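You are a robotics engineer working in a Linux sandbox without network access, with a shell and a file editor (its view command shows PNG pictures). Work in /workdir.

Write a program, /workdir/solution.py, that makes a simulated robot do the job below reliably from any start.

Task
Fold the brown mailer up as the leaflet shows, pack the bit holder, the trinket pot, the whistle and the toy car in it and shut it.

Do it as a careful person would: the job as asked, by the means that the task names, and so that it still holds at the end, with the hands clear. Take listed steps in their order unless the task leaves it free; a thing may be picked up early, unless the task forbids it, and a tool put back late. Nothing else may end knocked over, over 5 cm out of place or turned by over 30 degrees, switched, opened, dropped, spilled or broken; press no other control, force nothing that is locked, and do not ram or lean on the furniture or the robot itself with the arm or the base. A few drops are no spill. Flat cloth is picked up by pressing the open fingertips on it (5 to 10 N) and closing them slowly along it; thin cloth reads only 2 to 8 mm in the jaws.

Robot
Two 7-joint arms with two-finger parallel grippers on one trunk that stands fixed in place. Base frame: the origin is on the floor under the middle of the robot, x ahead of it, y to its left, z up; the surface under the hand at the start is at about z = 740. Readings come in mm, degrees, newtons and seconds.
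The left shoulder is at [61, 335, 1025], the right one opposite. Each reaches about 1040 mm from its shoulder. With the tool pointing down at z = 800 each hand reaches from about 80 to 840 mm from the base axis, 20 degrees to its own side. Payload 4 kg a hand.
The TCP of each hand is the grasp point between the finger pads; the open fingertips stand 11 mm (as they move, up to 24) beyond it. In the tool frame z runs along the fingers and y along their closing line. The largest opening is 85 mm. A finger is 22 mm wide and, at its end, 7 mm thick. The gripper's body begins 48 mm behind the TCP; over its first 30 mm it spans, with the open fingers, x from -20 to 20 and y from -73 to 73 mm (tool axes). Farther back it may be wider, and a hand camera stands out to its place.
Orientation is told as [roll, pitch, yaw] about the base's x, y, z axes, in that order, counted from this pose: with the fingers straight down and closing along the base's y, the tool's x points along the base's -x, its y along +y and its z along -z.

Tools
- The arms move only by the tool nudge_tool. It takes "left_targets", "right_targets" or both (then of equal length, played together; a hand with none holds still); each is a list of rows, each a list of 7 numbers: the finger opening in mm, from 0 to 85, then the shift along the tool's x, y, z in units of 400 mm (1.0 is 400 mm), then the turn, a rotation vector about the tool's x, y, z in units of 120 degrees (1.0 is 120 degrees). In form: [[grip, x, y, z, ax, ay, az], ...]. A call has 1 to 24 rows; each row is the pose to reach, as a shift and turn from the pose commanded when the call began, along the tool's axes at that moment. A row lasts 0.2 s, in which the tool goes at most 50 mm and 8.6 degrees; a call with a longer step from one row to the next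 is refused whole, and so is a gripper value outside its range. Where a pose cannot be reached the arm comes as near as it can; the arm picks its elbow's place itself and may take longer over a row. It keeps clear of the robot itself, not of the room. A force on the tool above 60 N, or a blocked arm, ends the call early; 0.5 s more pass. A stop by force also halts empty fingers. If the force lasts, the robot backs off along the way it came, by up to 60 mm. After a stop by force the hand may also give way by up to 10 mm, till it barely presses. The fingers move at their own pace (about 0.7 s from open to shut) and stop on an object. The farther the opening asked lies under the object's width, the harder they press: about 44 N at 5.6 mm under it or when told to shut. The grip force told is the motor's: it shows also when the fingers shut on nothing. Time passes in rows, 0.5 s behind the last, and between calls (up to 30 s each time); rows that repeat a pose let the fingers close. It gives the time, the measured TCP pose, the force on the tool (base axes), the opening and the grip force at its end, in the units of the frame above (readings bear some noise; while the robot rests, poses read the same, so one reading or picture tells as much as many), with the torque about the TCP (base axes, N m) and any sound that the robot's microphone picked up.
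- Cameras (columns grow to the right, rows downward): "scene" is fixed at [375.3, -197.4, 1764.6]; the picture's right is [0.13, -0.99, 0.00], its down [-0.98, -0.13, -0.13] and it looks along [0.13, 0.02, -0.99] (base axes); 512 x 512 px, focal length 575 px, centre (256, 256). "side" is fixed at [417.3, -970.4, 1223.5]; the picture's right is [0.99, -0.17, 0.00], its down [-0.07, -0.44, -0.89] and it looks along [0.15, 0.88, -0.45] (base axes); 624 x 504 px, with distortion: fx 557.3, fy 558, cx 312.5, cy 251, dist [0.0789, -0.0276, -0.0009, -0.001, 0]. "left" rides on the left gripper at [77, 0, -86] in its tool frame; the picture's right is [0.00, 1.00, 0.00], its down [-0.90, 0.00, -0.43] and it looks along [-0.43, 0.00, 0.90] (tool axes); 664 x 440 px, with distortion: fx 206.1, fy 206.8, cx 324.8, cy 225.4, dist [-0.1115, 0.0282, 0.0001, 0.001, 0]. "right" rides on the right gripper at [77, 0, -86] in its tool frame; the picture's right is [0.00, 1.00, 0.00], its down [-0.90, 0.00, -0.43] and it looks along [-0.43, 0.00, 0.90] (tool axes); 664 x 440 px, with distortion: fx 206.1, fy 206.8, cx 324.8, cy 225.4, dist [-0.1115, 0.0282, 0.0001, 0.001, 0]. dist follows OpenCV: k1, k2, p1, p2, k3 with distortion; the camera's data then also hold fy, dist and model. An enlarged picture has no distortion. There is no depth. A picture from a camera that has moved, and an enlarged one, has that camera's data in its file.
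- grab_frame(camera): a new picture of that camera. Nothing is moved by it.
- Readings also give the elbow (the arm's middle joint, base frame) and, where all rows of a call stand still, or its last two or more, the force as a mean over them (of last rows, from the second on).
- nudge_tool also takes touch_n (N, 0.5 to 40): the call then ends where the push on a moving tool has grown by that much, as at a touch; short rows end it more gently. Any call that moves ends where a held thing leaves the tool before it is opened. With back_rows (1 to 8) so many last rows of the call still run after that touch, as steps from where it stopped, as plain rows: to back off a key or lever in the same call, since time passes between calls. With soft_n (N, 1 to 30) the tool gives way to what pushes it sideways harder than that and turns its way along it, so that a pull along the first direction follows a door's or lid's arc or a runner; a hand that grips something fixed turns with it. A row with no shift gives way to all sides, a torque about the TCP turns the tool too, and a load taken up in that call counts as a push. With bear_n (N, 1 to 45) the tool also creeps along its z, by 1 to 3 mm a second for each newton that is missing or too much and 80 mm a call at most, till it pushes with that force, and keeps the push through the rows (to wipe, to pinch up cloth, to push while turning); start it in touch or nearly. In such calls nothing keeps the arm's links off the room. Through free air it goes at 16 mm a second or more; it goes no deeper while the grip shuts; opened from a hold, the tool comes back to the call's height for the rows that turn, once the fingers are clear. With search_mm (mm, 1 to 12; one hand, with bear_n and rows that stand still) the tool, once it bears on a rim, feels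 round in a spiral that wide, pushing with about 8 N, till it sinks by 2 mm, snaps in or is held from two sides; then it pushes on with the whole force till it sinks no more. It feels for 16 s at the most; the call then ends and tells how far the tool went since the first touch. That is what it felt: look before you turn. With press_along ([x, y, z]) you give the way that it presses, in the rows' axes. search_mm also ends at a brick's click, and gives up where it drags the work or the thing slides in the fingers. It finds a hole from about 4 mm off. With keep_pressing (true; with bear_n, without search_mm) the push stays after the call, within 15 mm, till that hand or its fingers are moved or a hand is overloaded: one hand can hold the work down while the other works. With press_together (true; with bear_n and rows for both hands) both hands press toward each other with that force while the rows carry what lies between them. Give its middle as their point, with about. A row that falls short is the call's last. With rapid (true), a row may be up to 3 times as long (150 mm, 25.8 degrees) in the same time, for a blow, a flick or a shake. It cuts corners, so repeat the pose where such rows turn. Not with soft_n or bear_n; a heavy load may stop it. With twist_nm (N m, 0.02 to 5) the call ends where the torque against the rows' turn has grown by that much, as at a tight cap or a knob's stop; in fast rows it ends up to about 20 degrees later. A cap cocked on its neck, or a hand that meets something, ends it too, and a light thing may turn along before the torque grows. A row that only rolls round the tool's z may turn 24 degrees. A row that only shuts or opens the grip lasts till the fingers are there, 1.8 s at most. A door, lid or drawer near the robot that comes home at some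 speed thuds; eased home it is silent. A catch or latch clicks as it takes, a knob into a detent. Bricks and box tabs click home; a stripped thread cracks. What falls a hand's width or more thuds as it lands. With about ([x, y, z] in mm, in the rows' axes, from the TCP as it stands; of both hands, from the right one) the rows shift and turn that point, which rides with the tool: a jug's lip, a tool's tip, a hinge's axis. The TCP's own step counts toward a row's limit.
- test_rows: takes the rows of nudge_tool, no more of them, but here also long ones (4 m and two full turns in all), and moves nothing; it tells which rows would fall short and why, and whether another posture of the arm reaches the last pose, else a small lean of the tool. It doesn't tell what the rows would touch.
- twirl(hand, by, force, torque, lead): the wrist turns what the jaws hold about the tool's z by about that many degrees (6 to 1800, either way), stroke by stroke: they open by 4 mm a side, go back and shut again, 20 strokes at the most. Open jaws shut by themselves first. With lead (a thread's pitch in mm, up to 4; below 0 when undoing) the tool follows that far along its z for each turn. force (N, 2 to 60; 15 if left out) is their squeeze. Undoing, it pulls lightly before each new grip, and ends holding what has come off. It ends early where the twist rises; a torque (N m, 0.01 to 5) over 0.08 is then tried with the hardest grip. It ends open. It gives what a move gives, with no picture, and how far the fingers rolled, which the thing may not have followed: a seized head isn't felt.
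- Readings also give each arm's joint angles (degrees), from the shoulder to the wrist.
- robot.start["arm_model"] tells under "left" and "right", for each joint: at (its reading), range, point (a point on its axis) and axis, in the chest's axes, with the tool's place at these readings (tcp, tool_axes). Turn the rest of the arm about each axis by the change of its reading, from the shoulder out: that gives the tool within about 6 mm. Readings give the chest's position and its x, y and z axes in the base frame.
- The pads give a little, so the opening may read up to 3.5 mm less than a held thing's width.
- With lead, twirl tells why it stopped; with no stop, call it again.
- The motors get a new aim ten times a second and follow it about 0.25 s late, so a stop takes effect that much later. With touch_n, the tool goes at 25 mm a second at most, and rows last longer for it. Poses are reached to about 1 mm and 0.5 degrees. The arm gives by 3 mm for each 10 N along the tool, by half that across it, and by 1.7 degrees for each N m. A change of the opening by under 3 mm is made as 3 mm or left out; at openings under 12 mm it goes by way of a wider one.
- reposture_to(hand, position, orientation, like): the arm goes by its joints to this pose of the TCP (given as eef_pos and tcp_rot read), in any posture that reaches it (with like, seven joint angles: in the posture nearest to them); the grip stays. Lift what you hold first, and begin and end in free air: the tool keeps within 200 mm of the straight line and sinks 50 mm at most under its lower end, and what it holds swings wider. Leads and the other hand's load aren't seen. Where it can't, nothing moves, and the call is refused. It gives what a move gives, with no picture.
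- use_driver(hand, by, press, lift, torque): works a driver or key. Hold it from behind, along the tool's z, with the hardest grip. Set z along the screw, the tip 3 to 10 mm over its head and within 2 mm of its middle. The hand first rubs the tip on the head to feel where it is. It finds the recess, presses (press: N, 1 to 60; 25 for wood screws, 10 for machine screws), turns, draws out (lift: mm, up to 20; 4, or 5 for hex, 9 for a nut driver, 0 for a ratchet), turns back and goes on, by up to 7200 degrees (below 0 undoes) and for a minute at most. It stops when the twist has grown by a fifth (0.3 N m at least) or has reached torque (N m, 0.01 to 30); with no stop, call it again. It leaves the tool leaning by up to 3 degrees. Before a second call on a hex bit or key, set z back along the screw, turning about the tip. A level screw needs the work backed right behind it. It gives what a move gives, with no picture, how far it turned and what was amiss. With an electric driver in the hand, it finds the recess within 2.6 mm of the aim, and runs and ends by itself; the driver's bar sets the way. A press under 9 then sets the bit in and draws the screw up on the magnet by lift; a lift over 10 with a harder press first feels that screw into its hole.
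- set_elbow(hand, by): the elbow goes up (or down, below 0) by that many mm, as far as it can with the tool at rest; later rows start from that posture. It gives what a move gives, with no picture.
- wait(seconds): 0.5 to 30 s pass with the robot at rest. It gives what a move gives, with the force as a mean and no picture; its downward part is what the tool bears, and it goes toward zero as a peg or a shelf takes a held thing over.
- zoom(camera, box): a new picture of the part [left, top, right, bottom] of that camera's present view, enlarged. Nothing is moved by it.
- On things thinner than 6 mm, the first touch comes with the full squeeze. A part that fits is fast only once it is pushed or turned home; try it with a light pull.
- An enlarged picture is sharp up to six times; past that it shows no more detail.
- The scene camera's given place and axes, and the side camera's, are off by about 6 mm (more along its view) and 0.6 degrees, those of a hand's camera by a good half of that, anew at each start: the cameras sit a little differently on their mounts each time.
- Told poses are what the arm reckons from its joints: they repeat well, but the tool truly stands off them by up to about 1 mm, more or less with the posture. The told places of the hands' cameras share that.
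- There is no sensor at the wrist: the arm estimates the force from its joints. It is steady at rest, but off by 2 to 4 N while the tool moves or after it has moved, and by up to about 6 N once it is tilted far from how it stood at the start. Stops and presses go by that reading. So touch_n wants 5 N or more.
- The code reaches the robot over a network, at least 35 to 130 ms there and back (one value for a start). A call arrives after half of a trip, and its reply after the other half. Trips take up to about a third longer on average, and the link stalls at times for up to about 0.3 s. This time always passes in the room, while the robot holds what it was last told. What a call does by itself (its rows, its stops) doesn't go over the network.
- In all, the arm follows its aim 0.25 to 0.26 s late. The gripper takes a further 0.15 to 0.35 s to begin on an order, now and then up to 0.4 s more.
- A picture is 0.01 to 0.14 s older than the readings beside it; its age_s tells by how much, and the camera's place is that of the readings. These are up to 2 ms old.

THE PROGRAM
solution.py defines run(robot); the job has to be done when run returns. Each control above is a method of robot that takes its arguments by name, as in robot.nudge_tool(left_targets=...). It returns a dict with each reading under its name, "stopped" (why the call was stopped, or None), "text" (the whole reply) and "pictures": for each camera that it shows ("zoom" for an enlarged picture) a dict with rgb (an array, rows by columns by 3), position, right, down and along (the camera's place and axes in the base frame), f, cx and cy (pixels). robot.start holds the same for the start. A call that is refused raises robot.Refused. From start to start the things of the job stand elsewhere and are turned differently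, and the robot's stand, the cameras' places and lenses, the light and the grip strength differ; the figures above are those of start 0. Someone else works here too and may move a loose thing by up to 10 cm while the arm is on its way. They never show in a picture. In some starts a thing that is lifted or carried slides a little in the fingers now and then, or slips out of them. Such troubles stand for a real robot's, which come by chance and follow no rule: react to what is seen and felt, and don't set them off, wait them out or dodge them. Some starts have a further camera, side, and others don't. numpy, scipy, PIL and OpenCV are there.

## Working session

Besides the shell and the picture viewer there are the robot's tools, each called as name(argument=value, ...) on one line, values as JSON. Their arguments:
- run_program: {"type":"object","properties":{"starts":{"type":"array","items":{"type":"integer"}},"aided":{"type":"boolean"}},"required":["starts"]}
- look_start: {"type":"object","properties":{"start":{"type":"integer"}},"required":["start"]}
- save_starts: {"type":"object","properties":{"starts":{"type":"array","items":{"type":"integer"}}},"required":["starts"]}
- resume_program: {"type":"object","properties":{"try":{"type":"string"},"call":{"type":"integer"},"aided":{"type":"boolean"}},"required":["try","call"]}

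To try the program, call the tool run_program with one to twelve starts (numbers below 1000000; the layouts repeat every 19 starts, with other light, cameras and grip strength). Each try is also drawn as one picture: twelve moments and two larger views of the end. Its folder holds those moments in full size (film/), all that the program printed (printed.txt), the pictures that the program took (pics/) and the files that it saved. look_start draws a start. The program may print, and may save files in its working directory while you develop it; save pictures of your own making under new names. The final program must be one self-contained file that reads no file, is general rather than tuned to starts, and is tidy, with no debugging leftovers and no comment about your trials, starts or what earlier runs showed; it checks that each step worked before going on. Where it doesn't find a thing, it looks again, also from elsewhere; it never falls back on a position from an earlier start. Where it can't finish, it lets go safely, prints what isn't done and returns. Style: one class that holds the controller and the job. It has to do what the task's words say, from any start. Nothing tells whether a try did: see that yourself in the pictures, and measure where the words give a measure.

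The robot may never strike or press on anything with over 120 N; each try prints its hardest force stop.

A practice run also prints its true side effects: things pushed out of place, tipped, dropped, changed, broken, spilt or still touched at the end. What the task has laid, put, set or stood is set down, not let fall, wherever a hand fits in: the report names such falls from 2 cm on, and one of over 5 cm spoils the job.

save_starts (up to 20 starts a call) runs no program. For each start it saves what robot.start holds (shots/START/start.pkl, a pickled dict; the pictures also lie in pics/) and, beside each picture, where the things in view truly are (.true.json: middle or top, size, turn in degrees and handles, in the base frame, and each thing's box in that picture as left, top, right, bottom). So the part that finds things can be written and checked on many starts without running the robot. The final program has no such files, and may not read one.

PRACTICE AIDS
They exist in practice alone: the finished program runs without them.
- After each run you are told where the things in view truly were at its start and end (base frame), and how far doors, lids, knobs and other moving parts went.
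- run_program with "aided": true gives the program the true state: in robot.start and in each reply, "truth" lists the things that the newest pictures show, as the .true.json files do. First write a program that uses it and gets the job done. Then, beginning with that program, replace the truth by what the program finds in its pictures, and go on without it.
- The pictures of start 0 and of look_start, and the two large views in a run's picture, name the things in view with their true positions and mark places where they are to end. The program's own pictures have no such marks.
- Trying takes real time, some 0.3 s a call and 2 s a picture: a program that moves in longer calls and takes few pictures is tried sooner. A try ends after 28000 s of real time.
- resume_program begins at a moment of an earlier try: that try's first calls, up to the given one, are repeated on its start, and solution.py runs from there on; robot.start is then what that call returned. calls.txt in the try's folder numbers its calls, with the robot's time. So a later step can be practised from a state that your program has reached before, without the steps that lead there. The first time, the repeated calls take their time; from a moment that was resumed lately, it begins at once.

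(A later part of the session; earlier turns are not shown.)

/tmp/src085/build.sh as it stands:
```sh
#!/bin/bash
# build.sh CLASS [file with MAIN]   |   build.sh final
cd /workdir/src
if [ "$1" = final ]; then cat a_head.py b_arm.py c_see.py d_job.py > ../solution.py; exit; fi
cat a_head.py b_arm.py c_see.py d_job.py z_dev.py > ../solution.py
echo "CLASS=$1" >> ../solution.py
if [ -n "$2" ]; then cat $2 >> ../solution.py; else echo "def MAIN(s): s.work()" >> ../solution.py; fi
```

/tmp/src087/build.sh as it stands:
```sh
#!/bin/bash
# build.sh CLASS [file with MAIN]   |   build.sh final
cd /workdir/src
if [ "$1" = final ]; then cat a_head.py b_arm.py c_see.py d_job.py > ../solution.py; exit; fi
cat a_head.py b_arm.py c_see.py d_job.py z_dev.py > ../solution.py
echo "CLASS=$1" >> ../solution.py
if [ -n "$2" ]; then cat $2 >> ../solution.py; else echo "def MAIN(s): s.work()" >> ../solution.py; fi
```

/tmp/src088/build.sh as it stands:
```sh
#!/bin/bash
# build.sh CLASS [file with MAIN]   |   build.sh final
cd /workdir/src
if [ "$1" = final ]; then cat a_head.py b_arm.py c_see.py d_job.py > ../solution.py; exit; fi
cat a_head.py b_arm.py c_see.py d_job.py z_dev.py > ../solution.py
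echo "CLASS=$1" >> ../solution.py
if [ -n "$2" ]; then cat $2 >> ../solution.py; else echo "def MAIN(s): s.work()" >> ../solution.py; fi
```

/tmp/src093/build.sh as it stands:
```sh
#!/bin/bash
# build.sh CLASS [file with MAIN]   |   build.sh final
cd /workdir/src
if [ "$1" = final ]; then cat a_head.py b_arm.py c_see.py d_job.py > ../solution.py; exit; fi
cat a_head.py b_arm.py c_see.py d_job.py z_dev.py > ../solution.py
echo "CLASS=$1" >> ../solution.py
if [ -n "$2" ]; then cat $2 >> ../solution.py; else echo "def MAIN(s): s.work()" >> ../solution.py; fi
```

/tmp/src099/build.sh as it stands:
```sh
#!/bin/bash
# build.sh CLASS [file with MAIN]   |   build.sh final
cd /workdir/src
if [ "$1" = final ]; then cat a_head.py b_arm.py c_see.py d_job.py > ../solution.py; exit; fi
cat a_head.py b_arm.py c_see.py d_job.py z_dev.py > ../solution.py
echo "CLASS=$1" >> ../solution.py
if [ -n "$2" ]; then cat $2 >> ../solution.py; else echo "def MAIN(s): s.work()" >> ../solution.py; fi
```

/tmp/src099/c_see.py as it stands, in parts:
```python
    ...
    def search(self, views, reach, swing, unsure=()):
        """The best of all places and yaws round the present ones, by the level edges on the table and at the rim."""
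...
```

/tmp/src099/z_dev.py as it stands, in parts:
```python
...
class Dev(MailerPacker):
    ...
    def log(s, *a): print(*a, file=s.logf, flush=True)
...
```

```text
truly, at the end (base frame, mm): brown mailer middle [510.0, -110.0, 741.0], turned -97.0 degrees; bit holder middle [513.0, -61.0, 752.0], turned -98.0 degrees; brown mailer inside top [514.0, -110.0, 743.0], turned -97.0 degrees; trinket pot middle [540.0, -113.0, 752.0], turned 143.0 degrees; whistle middle [485.0, -107.0, 751.0], turned 175.0 degrees; toy car middle [502.0, -161.0, 753.0], turned -97.0 degrees; brown mailer right wall top middle [498.0, -204.0, 800.0], turned to 83.4 degrees (shut 90.0, open 0.0); brown mailer left wall top middle [521.0, -16.0, 800.0], turned to 82.9 degrees (shut 90.0, open 0.0); brown mailer right outer wall middle [498.0, -208.0, 771.0], turned to 89.6 degrees (shut 90.0, open 0.0); brown mailer left outer wall middle [522.0, -12.0, 771.0], turned to 89.6 degrees (shut 90.0, open 0.0); brown mailer right lid wing middle [499.0, -197.0, 776.0], turned to 89.2 degrees (shut 90.0, open 0.0); brown mailer right inner wall middle [498.0, -201.0, 772.0], turned to 95.9 degrees (shut 90.0, open 0.0); brown mailer right front ear middle [464.0, -200.0, 770.0], turned to 89.5 degrees (shut 90.0, open 0.0); brown mailer left lid wing middle [520.0, -24.0, 776.0], turned to 90.8 degrees (shut 90.0, open 0.0); brown mailer left inner wall middle [521.0, -19.0, 772.0], turned to 96.3 degrees (shut 90.0, open 0.0); brown mailer left front ear middle [487.0, -11.0, 770.0], turned to 89.5 degrees (shut 90.0, open 0.0)
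truly, parts that move: brown mailer front wall turns from 90 (shut) to 0 (open) degrees: 0 at the start, 0 to 132.7 on the way, 89.2 at the end; brown mailer left outer wall turns from 90 (shut) to 0 (open) degrees: 0 at the start, 0 to 99.3 on the way, 89.6 at the end; brown mailer left inner wall turns from 90 (shut) to 0 (open) degrees: 0 at the start, 0 to 109.1 on the way, 96.3 at the end; brown mailer left front ear turns from 90 (shut) to 0 (open) degrees: -0 at the start, -0 to 131.2 on the way, 89.5 at the end; brown mailer back wall turns from 90 (shut) to 0 (open) degrees: -0 at the start, -0 to 139.5 on the way, 91.2 at the end; brown mailer left wall top turns from 90 (shut) to 0 (open) degrees: 0 at the start, 0 to 98.1 on the way, 82.9 at the end; brown mailer left back ear turns from 90 (shut) to 0 (open) degrees: 0 at the start, -9.9 to 128.7 on the way, 89.6 at the end; brown mailer right outer wall turns from 90 (shut) to 0 (open) degrees: 0 at the start, 0 to 96.8 on the way, 89.6 at the end
The mailer is folded, packed and shut.
elbow 38 at 240 calls 512

start 1016: the program ran to its end; ended at 913 s after 521 calls; force stops 0; side effects: none; picture: runs/099_start1016/film.png
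truly, at the start (base frame, mm): brown mailer middle [408.0, -154.0, 741.0], turned -109.0 degrees; bit holder middle [429.0, 165.0, 753.0], turned -81.0 degrees; brown mailer inside top [412.0, -156.0, 743.0], turned -109.0 degrees; trinket pot middle [529.0, 160.0, 753.0], turned -74.0 degrees; whistle middle [475.0, 191.0, 752.0], turned -89.0 degrees; toy car middle [586.0, 191.0, 754.0], turned -78.0 degrees; brown mailer back wall middle [494.0, -184.0, 741.0], turned to -0.0 degrees (shut 90.0, open 0.0); brown mailer lid middle [578.0, -213.0, 741.0], turned to -0.0 degrees (shut 90.0, open 0.0); brown mailer left back ear middle [533.0, -68.0, 741.0], turned to 0.0 degrees (shut 90.0, open 0.0); brown mailer left lid wing middle [615.0, -111.0, 741.0], turned to 0.0 degrees (shut 90.0, open 0.0); brown mailer left outer wall middle [450.0, -34.0, 741.0], turned to 0.0 degrees (shut 90.0, open 0.0); brown mailer right back ear middle [453.0, -299.0, 741.0], turned to 0.0 degrees (shut 90.0, open 0.0); brown mailer right lid wing middle [544.0, -316.0, 741.0], turned to 0.0 degrees (shut 90.0, open 0.0); brown mailer tuck flap middle [658.0, -241.0, 741.0], turned to -0.0 degrees (shut 90.0, open 0.0); brown mailer left wall top middle [461.0, -3.0, 741.0], turned to 0.0 degrees (shut 90.0, open 0.0); order tray middle [502.0, 178.0, 746.0], turned -84.0 degrees
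truly, at the end (base frame, mm): brown mailer middle [514.0, -111.0, 741.0], turned -98.0 degrees; bit holder middle [520.0, -63.0, 752.0], turned -98.0 degrees; brown mailer inside top [518.0, -111.0, 743.0], turned -98.0 degrees; trinket pot middle [545.0, -115.0, 752.0], turned 139.0 degrees; whistle middle [488.0, -107.0, 751.0], turned 173.0 degrees; toy car middle [508.0, -164.0, 753.0], turned -95.0 degrees; brown mailer left wall top middle [527.0, -17.0, 800.0], turned to 82.7 degrees (shut 90.0, open 0.0); brown mailer right wall top middle [501.0, -205.0, 800.0], turned to 83.7 degrees (shut 90.0, open 0.0); brown mailer left outer wall middle [527.0, -13.0, 771.0], turned to 89.6 degrees (shut 90.0, open 0.0); brown mailer right outer wall middle [501.0, -209.0, 771.0], turned to 89.6 degrees (shut 90.0, open 0.0); brown mailer left lid wing middle [525.0, -24.0, 776.0], turned to 89.2 degrees (shut 90.0, open 0.0); brown mailer left inner wall middle [526.0, -20.0, 772.0], turned to 96.6 degrees (shut 90.0, open 0.0); brown mailer left front ear middle [492.0, -12.0, 770.0], turned to 89.5 degrees (shut 90.0, open 0.0); brown mailer right lid wing middle [502.0, -197.0, 776.0], turned to 90.2 degrees (shut 90.0, open 0.0); brown mailer right front ear middle [467.0, -201.0, 770.0], turned to 89.5 degrees (shut 90.0, open 0.0); brown mailer right inner wall middle [502.0, -201.0, 772.0], turned to 95.5 degrees (shut 90.0, open 0.0)
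truly, parts that move: brown mailer back wall turns from 90 (shut) to 0 (open) degrees: -0 at the start, -0 to 138.9 on the way, 91.2 at the end; brown mailer lid turns from 90 (shut) to 0 (open) degrees: -0 at the start, -68.2 to 91 on the way, 90.9 at the end; brown mailer left back ear turns from 90 (shut) to 0 (open) degrees: 0 at the start, -8.6 to 127.8 on the way, 89.6 at the end; brown mailer left lid wing turns from 90 (shut) to 0 (open) degrees: 0 at the start, -0.1 to 155.2 on the way, 89.2 at the end; brown mailer left outer wall turns from 90 (shut) to 0 (open) degrees: 0 at the start, 0 to 99 on the way, 89.6 at the end; brown mailer right back ear turns from 90 (shut) to 0 (open) degrees: 0 at the start, -8.6 to 129.9 on the way, 89.5 at the end; brown mailer right lid wing turns from 90 (shut) to 0 (open) degrees: 0 at the start, -9.8 to 156.3 on the way, 90.2 at the end; brown mailer tuck flap turns from 90 (shut) to 0 (open) degrees: -0 at the start, -0 to 111.3 on the way, 88.6 at the end
The mailer is folded, packed and shut.
elbow 18 at 453 calls 521

start 1019: the program ran to its end; ended at 881 s after 531 calls; force stops 0; side effects: none; picture: runs/099_start1019/film.png
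truly, at the start (base frame, mm): brown mailer middle [413.0, -160.0, 741.0], turned -68.0 degrees; bit holder middle [385.0, 165.0, 753.0], turned -90.0 degrees; brown mailer inside top [416.0, -158.0, 743.0], turned -68.0 degrees; trinket pot middle [483.0, 144.0, 753.0], turned -83.0 degrees; whistle middle [434.0, 184.0, 752.0], turned -98.0 degrees; toy car middle [544.0, 166.0, 754.0], turned -87.0 degrees; order tray middle [459.0, 166.0, 746.0], turned -93.0 degrees; brown mailer back wall middle [496.0, -125.0, 741.0], turned to -0.0 degrees (shut 90.0, open 0.0); brown mailer front wall middle [329.0, -194.0, 741.0], turned to 0.0 degrees (shut 90.0, open 0.0); brown mailer left outer wall middle [364.0, -42.0, 741.0], turned to 0.0 degrees (shut 90.0, open 0.0); brown mailer right outer wall middle [461.0, -278.0, 741.0], turned to 0.0 degrees (shut 90.0, open 0.0); brown mailer left back ear middle [448.0, -13.0, 741.0], turned to 0.0 degrees (shut 90.0, open 0.0); brown mailer right back ear middle [542.0, -239.0, 741.0], turned to 0.0 degrees (shut 90.0, open 0.0); brown mailer lid middle [578.0, -91.0, 741.0], turned to -0.0 degrees (shut 90.0, open 0.0); brown mailer left wall top middle [352.0, -12.0, 741.0], turned to 0.0 degrees (shut 90.0, open 0.0); brown mailer right wall top middle [474.0, -308.0, 741.0], turned to 0.0 degrees (shut 90.0, open 0.0)
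truly, at the end (base frame, mm): brown mailer middle [494.0, -109.0, 741.0], turned -91.0 degrees; bit holder middle [493.0, -59.0, 752.0], turned -91.0 degrees; brown mailer inside top [498.0, -109.0, 743.0], turned -91.0 degrees; trinket pot middle [526.0, -110.0, 752.0], turned 148.0 degrees; whistle middle [470.0, -108.0, 751.0], turned -175.0 degrees; toy car middle [492.0, -158.0, 753.0], turned -91.0 degrees; brown mailer right wall top middle [493.0, -204.0, 800.0], turned to 84.1 degrees (shut 90.0, open 0.0); brown mailer left wall top middle [496.0, -14.0, 800.0], turned to 83.1 degrees (shut 90.0, open 0.0); brown mailer right outer wall middle [493.0, -207.0, 771.0], turned to 89.5 degrees (shut 90.0, open 0.0); brown mailer left outer wall middle [496.0, -10.0, 771.0], turned to 89.6 degrees (shut 90.0, open 0.0); brown mailer right lid wing middle [493.0, -196.0, 776.0], turned to 89.7 degrees (shut 90.0, open 0.0); brown mailer right inner wall middle [493.0, -200.0, 772.0], turned to 95.2 degrees (shut 90.0, open 0.0); brown mailer right front ear middle [458.0, -203.0, 770.0], turned to 89.5 degrees (shut 90.0, open 0.0); brown mailer left lid wing middle [496.0, -22.0, 776.0], turned to 91.0 degrees (shut 90.0, open 0.0); brown mailer left front ear middle [461.0, -13.0, 770.0], turned to 89.5 degrees (shut 90.0, open 0.0); brown mailer left inner wall middle [496.0, -18.0, 772.0], turned to 96.1 degrees (shut 90.0, open 0.0)
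truly, parts that move: brown mailer back wall turns from 90 (shut) to 0 (open) degrees: -0 at the start, -0 to 140.5 on the way, 91.2 at the end; brown mailer front wall turns from 90 (shut) to 0 (open) degrees: 0 at the start, 0 to 132.3 on the way, 89.2 at the end; brown mailer left outer wall turns from 90 (shut) to 0 (open) degrees: 0 at the start, 0 to 100.3 on the way, 89.6 at the end; brown mailer right outer wall turns from 90 (shut) to 0 (open) degrees: 0 at the start, 0 to 97 on the way, 89.5 at the end; brown mailer left back ear turns from 90 (shut) to 0 (open) degrees: 0 at the start, -12 to 128.1 on the way, 89.6 at the end; brown mailer right back ear turns from 90 (shut) to 0 (open) degrees: 0 at the start, -12 to 131.6 on the way, 89.5 at the end; brown mailer lid turns from 90 (shut) to 0 (open) degrees: -0 at the start, -68.4 to 91 on the way, 91 at the end; brown mailer left wall top turns from 90 (shut) to 0 (open) degrees: 0 at the start, -0.1 to 97.6 on the way, 83.1 at the end
The mailer is folded, packed and shut.
elbow 88 at 257 calls 531

start 1021: the program ran to its end; ended at 897 s after 536 calls; force stops 0; side effects: none; picture: runs/099_start1021/film.png
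truly, at the start (base frame, mm): brown mailer middle [455.0, -142.0, 741.0], turned -161.0 degrees; bit holder middle [440.0, 197.0, 753.0], turned -102.0 degrees; brown mailer inside top [456.0, -146.0, 743.0], turned -161.0 degrees; trinket pot middle [531.0, 157.0, 753.0], turned -95.0 degrees; whistle middle [492.0, 205.0, 752.0], turned -110.0 degrees; toy car middle [596.0, 165.0, 754.0], turned -99.0 degrees; brown mailer back wall middle [484.0, -228.0, 741.0], turned to -0.0 degrees (shut 90.0, open 0.0); brown mailer lid middle [513.0, -312.0, 741.0], turned to 0.0 degrees (shut 90.0, open 0.0); brown mailer left back ear middle [600.0, -187.0, 741.0], turned to 0.0 degrees (shut 90.0, open 0.0); brown mailer left lid wing middle [616.0, -278.0, 741.0], turned to 0.0 degrees (shut 90.0, open 0.0); brown mailer left outer wall middle [576.0, -101.0, 741.0], turned to 0.0 degrees (shut 90.0, open 0.0); brown mailer right back ear middle [368.0, -266.0, 741.0], turned to 0.0 degrees (shut 90.0, open 0.0); brown mailer right lid wing middle [411.0, -348.0, 741.0], turned to 0.0 degrees (shut 90.0, open 0.0); brown mailer left wall top middle [606.0, -90.0, 741.0], turned to 0.0 degrees (shut 90.0, open 0.0); brown mailer right outer wall middle [335.0, -183.0, 741.0], turned to -0.0 degrees (shut 90.0, open 0.0); brown mailer front wall middle [426.0, -57.0, 741.0], turned to 0.0 degrees (shut 90.0, open 0.0)
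truly, at the end (base frame, mm): brown mailer middle [514.0, -111.0, 741.0], turned -95.0 degrees; bit holder middle [517.0, -60.0, 752.0], turned -95.0 degrees; brown mailer inside top [518.0, -111.0, 743.0], turned -95.0 degrees; trinket pot middle [546.0, -113.0, 752.0], turned 143.0 degrees; whistle middle [489.0, -106.0, 751.0], turned -180.0 degrees; toy car middle [508.0, -161.0, 753.0], turned -96.0 degrees; brown mailer right wall top middle [506.0, -205.0, 800.0], turned to 83.5 degrees (shut 90.0, open 0.0); brown mailer left wall top middle [523.0, -16.0, 800.0], turned to 83.2 degrees (shut 90.0, open 0.0); brown mailer right outer wall middle [505.0, -209.0, 771.0], turned to 89.6 degrees (shut 90.0, open 0.0); brown mailer left outer wall middle [523.0, -12.0, 771.0], turned to 89.6 degrees (shut 90.0, open 0.0); brown mailer right front ear middle [471.0, -202.0, 770.0], turned to 89.5 degrees (shut 90.0, open 0.0); brown mailer right lid wing middle [506.0, -197.0, 776.0], turned to 91.0 degrees (shut 90.0, open 0.0); brown mailer right inner wall middle [506.0, -202.0, 772.0], turned to 95.8 degrees (shut 90.0, open 0.0); brown mailer left lid wing middle [522.0, -24.0, 776.0], turned to 89.1 degrees (shut 90.0, open 0.0); brown mailer left inner wall middle [522.0, -20.0, 772.0], turned to 96.0 degrees (shut 90.0, open 0.0); brown mailer left front ear middle [488.0, -13.0, 770.0], turned to 89.5 degrees (shut 90.0, open 0.0)
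truly, parts that move: brown mailer back wall turns from 90 (shut) to 0 (open) degrees: -0 at the start, -0 to 138.4 on the way, 91.1 at the end; brown mailer lid turns from 90 (shut) to 0 (open) degrees: 0 at the start, -68.3 to 91.1 on the way, 91.1 at the end; brown mailer left back ear turns from 90 (shut) to 0 (open) degrees: 0 at the start, -7.6 to 129.5 on the way, 89.6 at the end; brown mailer left lid wing turns from 90 (shut) to 0 (open) degrees: 0 at the start, -1.5 to 154.1 on the way, 89.1 at the end; brown mailer left outer wall turns from 90 (shut) to 0 (open) degrees: 0 at the start, 0 to 100.4 on the way, 89.6 at the end; brown mailer right back ear turns from 90 (shut) to 0 (open) degrees: 0 at the start, -7.6 to 129.4 on the way, 89.5 at the end; brown mailer right lid wing turns from 90 (shut) to 0 (open) degrees: 0 at the start, -9.6 to 157.6 on the way, 91 at the end; brown mailer left wall top turns from 90 (shut) to 0 (open) degrees: 0 at the start, -0.1 to 96.9 on the way, 83.2 at the end
The mailer is folded, packed and shut.
elbow 18 at 488 calls 536

start 1022: the program ran to its end; ended at 904 s after 537 calls; force stops 0; side effects: none; picture: runs/099_start1022/film.png
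truly, at the start (base frame, mm): brown mailer middle [423.0, -276.0, 741.0], turned -71.0 degrees; bit holder middle [432.0, 106.0, 753.0], turned -85.0 degrees; brown mailer inside top [427.0, -275.0, 743.0], turned -71.0 degrees; trinket pot middle [531.0, 94.0, 753.0], turned -78.0 degrees; whistle middle [479.0, 129.0, 752.0], turned -93.0 degrees; toy car middle [590.0, 120.0, 754.0], turned -82.0 degrees; brown mailer right back ear middle [548.0, -362.0, 741.0], turned to 0.0 degrees (shut 90.0, open 0.0); brown mailer right lid wing middle [629.0, -318.0, 741.0], turned to 0.0 degrees (shut 90.0, open 0.0); brown mailer right wall top middle [476.0, -427.0, 741.0], turned to 0.0 degrees (shut 90.0, open 0.0); brown mailer right outer wall middle [465.0, -396.0, 741.0], turned to 0.0 degrees (shut 90.0, open 0.0); brown mailer right inner wall middle [486.0, -457.0, 741.0], turned to 0.0 degrees (shut 90.0, open 0.0); brown mailer back wall middle [508.0, -246.0, 741.0], turned to -0.0 degrees (shut 90.0, open 0.0); brown mailer lid middle [592.0, -216.0, 741.0], turned to -0.0 degrees (shut 90.0, open 0.0); mailing box lid middle [426.0, -595.0, 810.0], turned to -0.0 degrees (shut 0.0, open 120.0); brown mailer right front ear middle [379.0, -421.0, 741.0], turned to -0.0 degrees (shut 90.0, open 0.0); order tray middle [505.0, 113.0, 746.0], turned -88.0 degrees
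truly, at the end (base frame, mm): brown mailer middle [502.0, -140.0, 741.0], turned -91.0 degrees; bit holder middle [502.0, -92.0, 752.0], turned -91.0 degrees; brown mailer inside top [506.0, -140.0, 743.0], turned -91.0 degrees; trinket pot middle [534.0, -141.0, 752.0], turned 148.0 degrees; whistle middle [477.0, -138.0, 751.0], turned -177.0 degrees; toy car middle [501.0, -189.0, 753.0], turned -91.0 degrees; brown mailer left wall top middle [504.0, -44.0, 800.0], turned to 82.5 degrees (shut 90.0, open 0.0); brown mailer right wall top middle [501.0, -235.0, 800.0], turned to 84.1 degrees (shut 90.0, open 0.0); order tray middle [506.0, 113.0, 746.0], turned -88.0 degrees; brown mailer left outer wall middle [504.0, -41.0, 771.0], turned to 89.6 degrees (shut 90.0, open 0.0); brown mailer right outer wall middle [500.0, -238.0, 771.0], turned to 89.5 degrees (shut 90.0, open 0.0); brown mailer left lid wing middle [504.0, -52.0, 776.0], turned to 89.7 degrees (shut 90.0, open 0.0); brown mailer left inner wall middle [504.0, -48.0, 772.0], turned to 96.7 degrees (shut 90.0, open 0.0); brown mailer right lid wing middle [500.0, -227.0, 776.0], turned to 89.3 degrees (shut 90.0, open 0.0); brown mailer right front ear middle [466.0, -234.0, 770.0], turned to 89.5 degrees (shut 90.0, open 0.0); brown mailer left front ear middle [469.0, -44.0, 770.0], turned to 89.5 degrees (shut 90.0, open 0.0)
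truly, parts that move: brown mailer right back ear turns from 90 (shut) to 0 (open) degrees: 0 at the start, -7.6 to 129.9 on the way, 89.5 at the end; brown mailer right lid wing turns from 90 (shut) to 0 (open) degrees: 0 at the start, -9.6 to 155.7 on the way, 89.3 at the end; brown mailer right wall top turns from 90 (shut) to 0 (open) degrees: 0 at the start, -0.1 to 98.1 on the way, 84.1 at the end; brown mailer right outer wall turns from 90 (shut) to 0 (open) degrees: 0 at the start, 0 to 96.4 on the way, 89.5 at the end; brown mailer right inner wall turns from 90 (shut) to 0 (open) degrees: 0 at the start, 0 to 108.9 on the way, 95.1 at the end; brown mailer back wall turns from 90 (shut) to 0 (open) degrees: -0 at the start, -0 to 138.4 on the way, 91.2 at the end; brown mailer lid turns from 90 (shut) to 0 (open) degrees: -0 at the start, -69.1 to 91 on the way, 91 at the end; mailing box lid turns from 0 (shut) to 120 (open) degrees: -0 at the start, -0 to -0 on the way, -0 at the end
A move was cut short: the fingers do not get down round the bit holder
  (call 418 )
The mailer is folded, packed and shut.
elbow 137 at 269 calls 537
```

```bash
cd /workdir; python3 - <<'E'
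import glob,re,collections
S=collections.defaultdict(list)
for f in sorted(glob.glob('runs/099_*/log.txt')):
    L=open(f).read().split('\n'); z0=None
    for i,l in enumerate(L):
        m=re.search(r'check_grip \d+ (.*) short by \[(.*), (.*)\] px (\d+) true \[(.*?)\]',l)
        if m:
            S[m[1]].append((float(m[2]),float(m[3]),int(m[4]),float(m[5].split(',')[1])))
            p0=[float(v) for v in m[5].split(',')]
            for k in L[i+1:i+4]:
                mm=re.search(r'tool \[(.*?)\].*tilt (\d+)',k)
                if mm:
                    p=[float(v) for v in mm[1].split(',')]
                    if max(abs(a-b) for a,b in zip(p,p0))>3 or int(mm[2])>3: print(f[5:18],m[1],p0,p,mm[2])
import numpy as np
for k,v in S.items(): v=np.array(v); print(k,'short',v[:,:2].min(0),v[:,:2].max(0),'px',v[:,2].min(),'y',v[:,3].round())
E
grep -B12 LETGO runs/099_start1022/log.txt | sed 's/#.*//' | cut -c1-170
```

```text
bit holder short [-3.5 -4.4] [-2.2 -2.2] px 1322.0 y [-1.  0. -1. -0.  0. -0. -0.  0.  0. -0.]
trinket pot short [-5.1 -4.7] [-1.8 -2.1] px 1769.0 y [-0.  0. -1.  0.  0.  0. -1. -0.  0.  0.]
whistle short [-4.3 -6.4] [-2.2 -4.9] px 676.0 y [ 1.  3.  4.  1.  0.  1. -0.  2.  2.  1.]
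toy car short [-0.9 -3.9] [ 2.5 -0.4] px 1157.0 y [-1. -0. -1. -0.  1.  0. -1. -0.  0. -0.]
  things 59 {}
  things 59 {}
  packed []
  carry bit holder
[411] 714 aim_at L(-323.3,-4.6,149.7|0,-1,2|42)  <BH tool [52.1, 73.1, 170.3] box [-244.0, -75.0, 13.0] yaw -85.0 tilt 0> 
  things 60 {'BH': (1565, [431.0, 105.0], [-1.0, -1.0]), 'TP': (1571, [531.0, 92.0], [0.0, -2.0]), 'whistle': (654, [478.0, 115.0], [2.0, -7.0]), 'TC': (1257, [590.0, 121
[413] 716 go_over L(-267.1,-77.5,88.3|1,-1,1|42)  <BH tool [23.3, 0.1, 97.4] box [-244.0, -75.0, 13.0] yaw -85.0 tilt 0> 
  things 61 {'BH': (1483, [431.0, 106.0], [-1.0, 0.0]), 'TP': (1732, [531.0, 93.0], [1.0, -1.0]), 'whistle': (734, [480.0, 117.0], [3.0, -5.0])}
[415] 717 aim_at L(-243.8,-76.4,87.8|-1,-2,3|42)  <BH tool [0.0, -0.9, 97.0] box [-244.0, -75.0, 13.0] yaw -85.0 tilt 0> 
[416] 718 lower L(-244.9,-75.9,42.3|-1,-1,0|42)  <BH tool [-37.1, 12.9, 51.7] box [-281.0, -92.0, 13.0] yaw -86.0 tilt 0> 
[417] 720 lower L(-244.1,-75.5,21.5|1,-0,2|42)  <BH tool [-38.0, 13.3, 29.9] box [-281.0, -92.0, 14.0] yaw -86.0 tilt 1> stopped in row 7 (left hand): the force on the to
[418] 723 grip_round L(-244.2,-76.2,20.3|0,-0,4|70)  <BH tool [-38.1, 14.5, 23.2] box [-281.0, -94.0, 13.0] yaw -85.0 tilt 0> 
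LETGO RuntimeError: the fingers do not get down round the bit holder
```

```bash
cd /workdir; src/build.sh final; cp solution.py /tmp/final100.py; mkdir -p /tmp/src100; cp src/* /tmp/src100/; diff /tmp/final093.py solution.py; awk 'length>120' solution.py; grep -n "truth\|open(\|pickle\|Dev" solution.py; python3 -c "import solution"
```

```text
674,675c674,675
<     def things_in(self, view, middle, reach):
<         """The things that a view shows round a place: for each, the points that it covers and its thickest spot."""
---
>     def colours_in(self, view, middle, reach):
>         """For each thing, a map in cells of 1 mm of where a view shows its colour round a place."""
678a679,683
>         return {name: ndimage.binary_opening(ndimage.binary_closing(shown & (nearest == number)), iterations=2)
>                 for number, name in enumerate(THINGS)}
> 
>     def things_in(self, view, middle, reach):
>         """The things that a view shows round a place: for each, the points that it covers and its thickest spot."""
680,681c685
<         for number, name in enumerate(THINGS):
<             mask = ndimage.binary_opening(ndimage.binary_closing(shown & (nearest == number)), iterations=2)
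---
>         for name, mask in self.colours_in(view, middle, reach).items():
1170c1174
<         """Find a thing and stand over it with open jaws. Returns the frame of the grip and the thing's middle."""
---
>         """Find a thing and stand over it with open jaws. Returns the grip's frame and the x of the thing's ends."""
1188,1189c1192,1193
<                     points = apply(np.linalg.inv(frame), np.insert(things[name][0], 2, TABLE, axis=1))
<                     return frame, (points.min(axis=0) + points.max(axis=0)) / 2
---
>                     along = (things[name][0] - frame[:2, 3]) @ frame[:2, 0]
>                     return frame, (along.min(), along.max())
1217a1222,1229
>     def check_grip(self, name, frame, ends):
>         """Look between the fingers for both ends of the thing, which may have been moved at the last moment."""
>         view = {**self.snap("left", frame[None, :3, 3], 70), "screens": []}
>         along, across = ((np.argwhere(self.colours_in(view, frame[:2, 3], 70)[name])[:, ::-1] - 70) @ frame[:2, :2]).T
>         along = along[abs(across) < THINGS[name][1] / 2]
>         if not (np.any(along < ends[0] + 8) and np.any(along > ends[1] - 8)):
>             raise RuntimeError(f"the {name} does not sit right in the jaws")
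> 
1221c1233
<         frame, middle = self.aim_at(name)
---
>         frame, ends = self.aim_at(name)
1222a1235
>         self.check_grip(name, frame, ends)
1225c1238
<         slot = on_table(*self.place) @ rigid(turn(Z, yaw), (x, y, 0)) @ rigid(np.eye(3), (-middle[0], 0, 0))
---
>         slot = on_table(*self.place) @ rigid(turn(Z, yaw), (x, y, 0)) @ rigid(np.eye(3), -np.mean(ends) * X)
```

run_program(starts=[47505,47506,47508,47510,47511,47513,47517,47518,622003,622006,622009,622013])

```text
start 47505: the program ran to its end; ended at 878 s after 497 calls; force stops 0; side effects: none; picture: runs/100_start47505/film.png
truly, at the start (base frame, mm): brown mailer middle [327.0, -187.0, 741.0], turned -96.0 degrees; bit holder middle [382.0, 170.0, 753.0], turned -86.0 degrees; brown mailer inside top [331.0, -187.0, 743.0], turned -96.0 degrees; trinket pot middle [481.0, 157.0, 753.0], turned -79.0 degrees; whistle middle [430.0, 193.0, 752.0], turned -94.0 degrees; toy car middle [541.0, 184.0, 754.0], turned -83.0 degrees; brown mailer lid middle [506.0, -204.0, 741.0], turned to -0.0 degrees (shut 90.0, open 0.0); brown mailer tuck flap middle [590.0, -213.0, 741.0], turned to -0.0 degrees (shut 90.0, open 0.0); brown mailer back wall middle [417.0, -195.0, 741.0], turned to -0.0 degrees (shut 90.0, open 0.0); brown mailer left lid wing middle [518.0, -96.0, 741.0], turned to 0.0 degrees (shut 90.0, open 0.0); brown mailer right lid wing middle [496.0, -312.0, 741.0], turned to 0.0 degrees (shut 90.0, open 0.0); brown mailer left back ear middle [428.0, -74.0, 741.0], turned to 0.0 degrees (shut 90.0, open 0.0); brown mailer right back ear middle [404.0, -317.0, 741.0], turned to 0.0 degrees (shut 90.0, open 0.0); order tray middle [456.0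, 177.0, 746.0], turned -89.0 degrees; brown mailer left outer wall middle [340.0, -60.0, 741.0], turned to 0.0 degrees (shut 90.0, open 0.0); brown mailer right outer wall middle [315.0, -313.0, 741.0], turned to 0.0 degrees (shut 90.0, open 0.0)
truly, at the end (base frame, mm): brown mailer middle [443.0, -122.0, 741.0], turned -96.0 degrees; bit holder middle [446.0, -73.0, 752.0], turned -95.0 degrees; brown mailer inside top [447.0, -122.0, 743.0], turned -96.0 degrees; trinket pot middle [474.0, -125.0, 752.0], turned 142.0 degrees; whistle middle [417.0, -114.0, 751.0], turned -165.0 degrees; toy car middle [437.0, -173.0, 753.0], turned -96.0 degrees; brown mailer right wall top middle [433.0, -217.0, 800.0], turned to 84.2 degrees (shut 90.0, open 0.0); brown mailer left wall top middle [453.0, -27.0, 800.0], turned to 83.2 degrees (shut 90.0, open 0.0); brown mailer right outer wall middle [433.0, -220.0, 771.0], turned to 89.5 degrees (shut 90.0, open 0.0); brown mailer left outer wall middle [453.0, -24.0, 771.0], turned to 89.6 degrees (shut 90.0, open 0.0); brown mailer right lid wing middle [434.0, -209.0, 776.0], turned to 89.0 degrees (shut 90.0, open 0.0); brown mailer right inner wall middle [434.0, -213.0, 772.0], turned to 95.0 degrees (shut 90.0, open 0.0); brown mailer right front ear middle [399.0, -213.0, 770.0], turned to 89.5 degrees (shut 90.0, open 0.0); brown mailer left lid wing middle [452.0, -35.0, 776.0], turned to 89.4 degrees (shut 90.0, open 0.0); brown mailer left front ear middle [418.0, -24.0, 770.0], turned to 89.5 degrees (shut 90.0, open 0.0); brown mailer left inner wall middle [452.0, -31.0, 772.0], turned to 96.1 degrees (shut 90.0, open 0.0)
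truly, parts that move: brown mailer lid turns from 90 (shut) to 0 (open) degrees: -0 at the start, -69.3 to 91 on the way, 91 at the end; brown mailer tuck flap turns from 90 (shut) to 0 (open) degrees: -0 at the start, -0 to 111.9 on the way, 88.6 at the end; brown mailer back wall turns from 90 (shut) to 0 (open) degrees: -0 at the start, -0 to 140.2 on the way, 91.2 at the end; brown mailer left lid wing turns from 90 (shut) to 0 (open) degrees: 0 at the start, 0 to 154.5 on the way, 89.4 at the end; brown mailer right lid wing turns from 90 (shut) to 0 (open) degrees: 0 at the start, -10.8 to 152.5 on the way, 89 at the end; brown mailer left back ear turns from 90 (shut) to 0 (open) degrees: 0 at the start, -11.4 to 128.2 on the way, 89.6 at the end; brown mailer right back ear turns from 90 (shut) to 0 (open) degrees: 0 at the start, -11.4 to 130.2 on the way, 89.5 at the end; brown mailer left outer wall turns from 90 (shut) to 0 (open) degrees: 0 at the start, 0 to 101.2 on the way, 89.6 at the end
The mailer is folded, packed and shut.

start 47506: the program ran to its end; ended at 880 s after 500 calls; force stops 0; side effects: none; picture: runs/100_start47506/film.png
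truly, at the start (base frame, mm): brown mailer middle [388.0, -100.0, 741.0], turned -89.0 degrees; bit holder middle [373.0, 219.0, 753.0], turned -91.0 degrees; brown mailer inside top [392.0, -100.0, 743.0], turned -89.0 degrees; trinket pot middle [471.0, 197.0, 753.0], turned -84.0 degrees; whistle middle [423.0, 237.0, 752.0], turned -99.0 degrees; toy car middle [532.0, 217.0, 754.0], turned -88.0 degrees; brown mailer back wall middle [478.0, -99.0, 741.0], turned to -0.0 degrees (shut 90.0, open 0.0); brown mailer lid middle [567.0, -98.0, 741.0], turned to -0.0 degrees (shut 90.0, open 0.0); brown mailer right lid wing middle [570.0, -206.0, 741.0], turned to 0.0 degrees (shut 90.0, open 0.0); brown mailer right back ear middle [479.0, -221.0, 741.0], turned to 0.0 degrees (shut 90.0, open 0.0); brown mailer tuck flap middle [652.0, -96.0, 741.0], turned to -0.0 degrees (shut 90.0, open 0.0); brown mailer right outer wall middle [389.0, -228.0, 741.0], turned to 0.0 degrees (shut 90.0, open 0.0); brown mailer left lid wing middle [567.0, 11.0, 741.0], turned to 0.0 degrees (shut 90.0, open 0.0); brown mailer right wall top middle [390.0, -260.0, 741.0], turned to 0.0 degrees (shut 90.0, open 0.0); brown mailer left back ear middle [475.0, 23.0, 741.0], turned to 0.0 degrees (shut 90.0, open 0.0); brown mailer right inner wall middle [390.0, -292.0, 741.0], turned to 0.0 degrees (shut 90.0, open 0.0)
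truly, at the end (base frame, mm): brown mailer middle [502.0, -84.0, 741.0], turned -94.0 degrees; bit holder middle [504.0, -36.0, 752.0], turned -94.0 degrees; brown mailer inside top [506.0, -84.0, 743.0], turned -94.0 degrees; trinket pot middle [532.0, -86.0, 752.0], turned 146.0 degrees; whistle middle [477.0, -81.0, 751.0], turned 179.0 degrees; toy car middle [499.0, -134.0, 753.0], turned -94.0 degrees; brown mailer right wall top middle [495.0, -179.0, 800.0], turned to 83.1 degrees (shut 90.0, open 0.0); brown mailer left wall top middle [508.0, 11.0, 800.0], turned to 82.7 degrees (shut 90.0, open 0.0); brown mailer right outer wall middle [495.0, -182.0, 771.0], turned to 89.6 degrees (shut 90.0, open 0.0); brown mailer left outer wall middle [509.0, 14.0, 771.0], turned to 89.6 degrees (shut 90.0, open 0.0); brown mailer right lid wing middle [495.0, -170.0, 776.0], turned to 90.5 degrees (shut 90.0, open 0.0); brown mailer right inner wall middle [495.0, -175.0, 772.0], turned to 96.2 degrees (shut 90.0, open 0.0); brown mailer left lid wing middle [508.0, 3.0, 776.0], turned to 90.4 degrees (shut 90.0, open 0.0); brown mailer right front ear middle [461.0, -176.0, 770.0], turned to 89.5 degrees (shut 90.0, open 0.0); brown mailer left inner wall middle [508.0, 7.0, 772.0], turned to 96.6 degrees (shut 90.0, open 0.0); brown mailer left front ear middle [474.0, 14.0, 770.0], turned to 89.5 degrees (shut 90.0, open 0.0)
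truly, parts that move: brown mailer back wall turns from 90 (shut) to 0 (open) degrees: -0 at the start, -0 to 140.6 on the way, 91.2 at the end; brown mailer lid turns from 90 (shut) to 0 (open) degrees: -0 at the start, -68.6 to 91 on the way, 91 at the end; brown mailer right lid wing turns from 90 (shut) to 0 (open) degrees: 0 at the start, -10.9 to 155.4 on the way, 90.5 at the end; brown mailer right back ear turns from 90 (shut) to 0 (open) degrees: 0 at the start, -12.3 to 130 on the way, 89.5 at the end; brown mailer tuck flap turns from 90 (shut) to 0 (open) degrees: -0 at the start, -0 to 111.6 on the way, 88.5 at the end; brown mailer right outer wall turns from 90 (shut) to 0 (open) degrees: 0 at the start, 0 to 96.5 on the way, 89.6 at the end; brown mailer left lid wing turns from 90 (shut) to 0 (open) degrees: 0 at the start, 0 to 157.4 on the way, 90.4 at the end; brown mailer right wall top turns from 90 (shut) to 0 (open) degrees: 0 at the start, -0.1 to 97.9 on the way, 83.1 at the end
The mailer is folded, packed and shut.

start 47508: the program ran to its end; ended at 925 s after 547 calls; force stops 0; side effects: none; picture: runs/100_start47508/film.png
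truly, at the start (base frame, mm): brown mailer middle [390.0, -221.0, 741.0], turned -113.0 degrees; bit holder middle [332.0, 157.0, 753.0], turned -85.0 degrees; brown mailer inside top [393.0, -223.0, 743.0], turned -113.0 degrees; trinket pot middle [431.0, 146.0, 753.0], turned -78.0 degrees; whistle middle [379.0, 181.0, 752.0], turned -93.0 degrees; toy car middle [490.0, 174.0, 754.0], turned -82.0 degrees; order tray middle [405.0, 165.0, 746.0], turned -88.0 degrees; brown mailer left back ear middle [519.0, -143.0, 741.0], turned to 0.0 degrees (shut 90.0, open 0.0); brown mailer back wall middle [473.0, -257.0, 741.0], turned to -0.0 degrees (shut 90.0, open 0.0); brown mailer left lid wing middle [598.0, -192.0, 741.0], turned to 0.0 degrees (shut 90.0, open 0.0); brown mailer lid middle [555.0, -291.0, 741.0], turned to -0.0 degrees (shut 90.0, open 0.0); brown mailer left outer wall middle [439.0, -104.0, 741.0], turned to 0.0 degrees (shut 90.0, open 0.0); brown mailer left wall top middle [452.0, -74.0, 741.0], turned to 0.0 degrees (shut 90.0, open 0.0); brown mailer left inner wall middle [464.0, -45.0, 741.0], turned to 0.0 degrees (shut 90.0, open 0.0); leaflet middle [783.0, -210.0, 873.0], turned -89.0 degrees; brown mailer tuck flap middle [634.0, -324.0, 741.0], turned to -0.0 degrees (shut 90.0, open 0.0)
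truly, at the end (base frame, mm): brown mailer middle [465.0, -111.0, 741.0], turned -94.0 degrees; bit holder middle [466.0, -62.0, 752.0], turned -94.0 degrees; brown mailer inside top [469.0, -111.0, 743.0], turned -94.0 degrees; trinket pot middle [495.0, -113.0, 752.0], turned 144.0 degrees; whistle middle [440.0, -105.0, 751.0], turned -167.0 degrees; toy car middle [460.0, -160.0, 753.0], turned -94.0 degrees; brown mailer right wall top middle [459.0, -206.0, 800.0], turned to 84.3 degrees (shut 90.0, open 0.0); brown mailer left wall top middle [471.0, -16.0, 800.0], turned to 83.6 degrees (shut 90.0, open 0.0); brown mailer right outer wall middle [458.0, -209.0, 771.0], turned to 89.5 degrees (shut 90.0, open 0.0); brown mailer left outer wall middle [471.0, -12.0, 771.0], turned to 89.6 degrees (shut 90.0, open 0.0); brown mailer right front ear middle [424.0, -203.0, 770.0], turned to 89.5 degrees (shut 90.0, open 0.0); brown mailer right lid wing middle [459.0, -197.0, 776.0], turned to 90.7 degrees (shut 90.0, open 0.0); brown mailer right inner wall middle [459.0, -202.0, 772.0], turned to 94.9 degrees (shut 90.0, open 0.0); brown mailer left lid wing middle [470.0, -24.0, 776.0], turned to 91.1 degrees (shut 90.0, open 0.0); brown mailer left front ear middle [436.0, -14.0, 770.0], turned to 89.5 degrees (shut 90.0, open 0.0); brown mailer left inner wall middle [471.0, -19.0, 772.0], turned to 95.6 degrees (shut 90.0, open 0.0)
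truly, parts that move: brown mailer left back ear turns from 90 (shut) to 0 (open) degrees: 0 at the start, -11.5 to 129 on the way, 89.6 at the end; brown mailer back wall turns from 90 (shut) to 0 (open) degrees: -0 at the start, -0 to 140.3 on the way, 91.2 at the end; brown mailer left lid wing turns from 90 (shut) to 0 (open) degrees: 0 at the start, 0 to 156.9 on the way, 91.1 at the end; brown mailer lid turns from 90 (shut) to 0 (open) degrees: -0 at the start, -68.9 to 91 on the way, 91 at the end; brown mailer left outer wall turns from 90 (shut) to 0 (open) degrees: 0 at the start, 0 to 99.8 on the way, 89.6 at the end; brown mailer left wall top turns from 90 (shut) to 0 (open) degrees: 0 at the start, -0.1 to 98.1 on the way, 83.6 at the end; brown mailer left inner wall turns from 90 (shut) to 0 (open) degrees: 0 at the start, 0 to 108.2 on the way, 95.6 at the end; brown mailer tuck flap turns from 90 (shut) to 0 (open) degrees: -0 at the start, -0 to 111.7 on the way, 88.6 at the end
A move was cut short: the fingers do not get down round the bit holder
The mailer is folded, packed and shut.

start 47510: the program ran to its end; ended at 846 s after 512 calls; force stops 0; side effects: none; picture: runs/100_start47510/film.png
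truly, at the start (base frame, mm): brown mailer middle [492.0, -113.0, 741.0], turned -45.0 degrees; bit holder middle [481.0, 265.0, 753.0], turned -87.0 degrees; brown mailer inside top [495.0, -110.0, 743.0], turned -45.0 degrees; trinket pot middle [580.0, 250.0, 753.0], turned -80.0 degrees; whistle middle [529.0, 286.0, 752.0], turned -95.0 degrees; toy car middle [640.0, 275.0, 754.0], turned -84.0 degrees; brown mailer left outer wall middle [401.0, -24.0, 741.0], turned to 0.0 degrees (shut 90.0, open 0.0); brown mailer left wall top middle [378.0, -1.0, 741.0], turned to 0.0 degrees (shut 90.0, open 0.0); brown mailer left front ear middle [343.0, -91.0, 741.0], turned to -0.0 degrees (shut 90.0, open 0.0); brown mailer left inner wall middle [356.0, 21.0, 741.0], turned to 0.0 degrees (shut 90.0, open 0.0); order tray middle [555.0, 270.0, 746.0], turned -90.0 degrees; brown mailer left back ear middle [468.0, 36.0, 741.0], turned to 0.0 degrees (shut 90.0, open 0.0); brown mailer front wall middle [429.0, -178.0, 741.0], turned to 0.0 degrees (shut 90.0, open 0.0); brown mailer back wall middle [556.0, -49.0, 741.0], turned to -0.0 degrees (shut 90.0, open 0.0); brown mailer left lid wing middle [542.0, 92.0, 741.0], turned to 0.0 degrees (shut 90.0, open 0.0); brown mailer lid middle [618.0, 15.0, 741.0], turned to 0.0 degrees (shut 90.0, open 0.0)
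truly, at the end (base frame, mm): brown mailer middle [538.0, -28.0, 741.0], turned -91.0 degrees; bit holder middle [538.0, 22.0, 752.0], turned -91.0 degrees; brown mailer inside top [542.0, -28.0, 743.0], turned -91.0 degrees; trinket pot middle [570.0, -30.0, 752.0], turned -154.0 degrees; whistle middle [512.0, -22.0, 751.0], turned -160.0 degrees; toy car middle [535.0, -78.0, 753.0], turned -91.0 degrees; brown mailer left wall top middle [539.0, 67.0, 800.0], turned to 83.2 degrees (shut 90.0, open 0.0); brown mailer right wall top middle [537.0, -123.0, 800.0], turned to 82.1 degrees (shut 90.0, open 0.0); brown mailer left outer wall middle [539.0, 71.0, 771.0], turned to 89.6 degrees (shut 90.0, open 0.0); brown mailer right outer wall middle [537.0, -126.0, 771.0], turned to 89.6 degrees (shut 90.0, open 0.0); brown mailer right lid wing middle [537.0, -115.0, 776.0], turned to 89.7 degrees (shut 90.0, open 0.0); brown mailer right front ear middle [502.0, -123.0, 770.0], turned to 89.5 degrees (shut 90.0, open 0.0); brown mailer left lid wing middle [538.0, 59.0, 776.0], turned to 91.2 degrees (shut 90.0, open 0.0); brown mailer right inner wall middle [537.0, -119.0, 772.0], turned to 97.1 degrees (shut 90.0, open 0.0); brown mailer left inner wall middle [539.0, 63.0, 772.0], turned to 96.0 degrees (shut 90.0, open 0.0); brown mailer left front ear middle [504.0, 68.0, 770.0], turned to 89.5 degrees (shut 90.0, open 0.0)
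truly, parts that move: brown mailer left outer wall turns from 90 (shut) to 0 (open) degrees: 0 at the start, 0 to 99.5 on the way, 89.6 at the end; brown mailer left wall top turns from 90 (shut) to 0 (open) degrees: 0 at the start, 0 to 98 on the way, 83.2 at the end; brown mailer left front ear turns from 90 (shut) to 0 (open) degrees: -0 at the start, -0 to 130.2 on the way, 89.5 at the end; brown mailer left inner wall turns from 90 (shut) to 0 (open) degrees: 0 at the start, 0 to 109.5 on the way, 96 at the end; brown mailer left back ear turns from 90 (shut) to 0 (open) degrees: 0 at the start, -2.1 to 129.2 on the way, 89.6 at the end; brown mailer front wall turns from 90 (shut) to 0 (open) degrees: 0 at the start, 0 to 131.3 on the way, 89.2 at the end; brown mailer back wall turns from 90 (shut) to 0 (open) degrees: -0 at the start, -0 to 135.4 on the way, 91.2 at the end; brown mailer left lid wing turns from 90 (shut) to 0 (open) degrees: 0 at the start, -1 to 157.8 on the way, 91.2 at the end
The mailer is folded, packed and shut.

start 47511: the program ran to its end; ended at 846 s after 514 calls; force stops 0; side effects: none; picture: runs/100_start47511/film.png
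truly, at the start (base frame, mm): brown mailer middle [428.0, -128.0, 741.0], turned -88.0 degrees; bit holder middle [482.0, 169.0, 753.0], turned -90.0 degrees; brown mailer inside top [432.0, -128.0, 743.0], turned -88.0 degrees; trinket pot middle [580.0, 148.0, 753.0], turned -83.0 degrees; whistle middle [531.0, 188.0, 752.0], turned -98.0 degrees; toy car middle [641.0, 170.0, 754.0], turned -87.0 degrees; brown mailer back wall middle [518.0, -124.0, 741.0], turned to -0.0 degrees (shut 90.0, open 0.0); brown mailer front wall middle [338.0, -132.0, 741.0], turned to 0.0 degrees (shut 90.0, open 0.0); brown mailer left outer wall middle [422.0, 0.0, 741.0], turned to 0.0 degrees (shut 90.0, open 0.0); brown mailer right outer wall middle [433.0, -255.0, 741.0], turned to 0.0 degrees (shut 90.0, open 0.0); brown mailer left inner wall middle [419.0, 64.0, 741.0], turned to 0.0 degrees (shut 90.0, open 0.0); brown mailer left back ear middle [512.0, -2.0, 741.0], turned to 0.0 degrees (shut 90.0, open 0.0); brown mailer right back ear middle [522.0, -246.0, 741.0], turned to 0.0 degrees (shut 90.0, open 0.0); order tray middle [556.0, 170.0, 746.0], turned -93.0 degrees; brown mailer left wall top middle [421.0, 32.0, 741.0], turned to 0.0 degrees (shut 90.0, open 0.0); brown mailer left front ear middle [333.0, -10.0, 741.0], turned to 0.0 degrees (shut 90.0, open 0.0)
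truly, at the end (base frame, mm): brown mailer middle [517.0, -112.0, 741.0], turned -92.0 degrees; bit holder middle [518.0, -63.0, 752.0], turned -93.0 degrees; brown mailer inside top [521.0, -112.0, 743.0], turned -92.0 degrees; trinket pot middle [549.0, -113.0, 752.0], turned 146.0 degrees; whistle middle [492.0, -109.0, 751.0], turned -177.0 degrees; toy car middle [514.0, -161.0, 753.0], turned -92.0 degrees; brown mailer left wall top middle [521.0, -17.0, 800.0], turned to 82.7 degrees (shut 90.0, open 0.0); brown mailer right wall top middle [514.0, -207.0, 800.0], turned to 83.5 degrees (shut 90.0, open 0.0); brown mailer left outer wall middle [521.0, -13.0, 771.0], turned to 89.6 degrees (shut 90.0, open 0.0); brown mailer right outer wall middle [514.0, -210.0, 771.0], turned to 89.6 degrees (shut 90.0, open 0.0); brown mailer left lid wing middle [520.0, -25.0, 776.0], turned to 90.3 degrees (shut 90.0, open 0.0); brown mailer right front ear middle [479.0, -206.0, 770.0], turned to 89.5 degrees (shut 90.0, open 0.0); brown mailer left inner wall middle [520.0, -20.0, 772.0], turned to 96.5 degrees (shut 90.0, open 0.0); brown mailer right lid wing middle [514.0, -198.0, 776.0], turned to 91.0 degrees (shut 90.0, open 0.0); brown mailer right inner wall middle [514.0, -203.0, 772.0], turned to 95.8 degrees (shut 90.0, open 0.0); brown mailer left front ear middle [486.0, -16.0, 770.0], turned to 89.5 degrees (shut 90.0, open 0.0)
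truly, parts that move: brown mailer back wall turns from 90 (shut) to 0 (open) degrees: -0 at the start, -0 to 138.9 on the way, 91.2 at the end; brown mailer front wall turns from 90 (shut) to 0 (open) degrees: 0 at the start, 0 to 132.6 on the way, 89.2 at the end; brown mailer left outer wall turns from 90 (shut) to 0 (open) degrees: 0 at the start, 0 to 100 on the way, 89.6 at the end; brown mailer right outer wall turns from 90 (shut) to 0 (open) degrees: 0 at the start, 0 to 96.9 on the way, 89.6 at the end; brown mailer left inner wall turns from 90 (shut) to 0 (open) degrees: 0 at the start, 0 to 107.2 on the way, 96.5 at the end; brown mailer left back ear turns from 90 (shut) to 0 (open) degrees: 0 at the start, -8.7 to 129.4 on the way, 89.6 at the end; brown mailer right back ear turns from 90 (shut) to 0 (open) degrees: 0 at the start, -8.7 to 130.1 on the way, 89.5 at the end; brown mailer left wall top turns from 90 (shut) to 0 (open) degrees: 0 at the start, 0 to 98.1 on the way, 82.7 at the end
The mailer is folded, packed and shut.

start 47513: the program ran to its end; ended at 861 s after 508 calls; force stops 0; side effects: none; picture: runs/100_start47513/film.png
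truly, at the start (base frame, mm): brown mailer middle [362.0, -111.0, 741.0], turned -111.0 degrees; bit holder middle [377.0, 234.0, 753.0], turned -87.0 degrees; brown mailer inside top [366.0, -112.0, 743.0], turned -111.0 degrees; trinket pot middle [476.0, 218.0, 753.0], turned -80.0 degrees; whistle middle [425.0, 255.0, 752.0], turned -95.0 degrees; toy car middle [536.0, 243.0, 754.0], turned -84.0 degrees; brown mailer back wall middle [447.0, -143.0, 741.0], turned to -0.0 degrees (shut 90.0, open 0.0); brown mailer left back ear middle [489.0, -28.0, 741.0], turned to 0.0 degrees (shut 90.0, open 0.0); brown mailer lid middle [530.0, -174.0, 741.0], turned to -0.0 degrees (shut 90.0, open 0.0); brown mailer left outer wall middle [407.0, 8.0, 741.0], turned to 0.0 degrees (shut 90.0, open 0.0); brown mailer left lid wing middle [570.0, -74.0, 741.0], turned to 0.0 degrees (shut 90.0, open 0.0); brown mailer left wall top middle [419.0, 39.0, 741.0], turned to 0.0 degrees (shut 90.0, open 0.0); brown mailer right back ear middle [402.0, -257.0, 741.0], turned to 0.0 degrees (shut 90.0, open 0.0); brown mailer front wall middle [278.0, -79.0, 741.0], turned to 0.0 degrees (shut 90.0, open 0.0); brown mailer left inner wall middle [430.0, 68.0, 741.0], turned to 0.0 degrees (shut 90.0, open 0.0); brown mailer right lid wing middle [493.0, -276.0, 741.0], turned to 0.0 degrees (shut 90.0, open 0.0)
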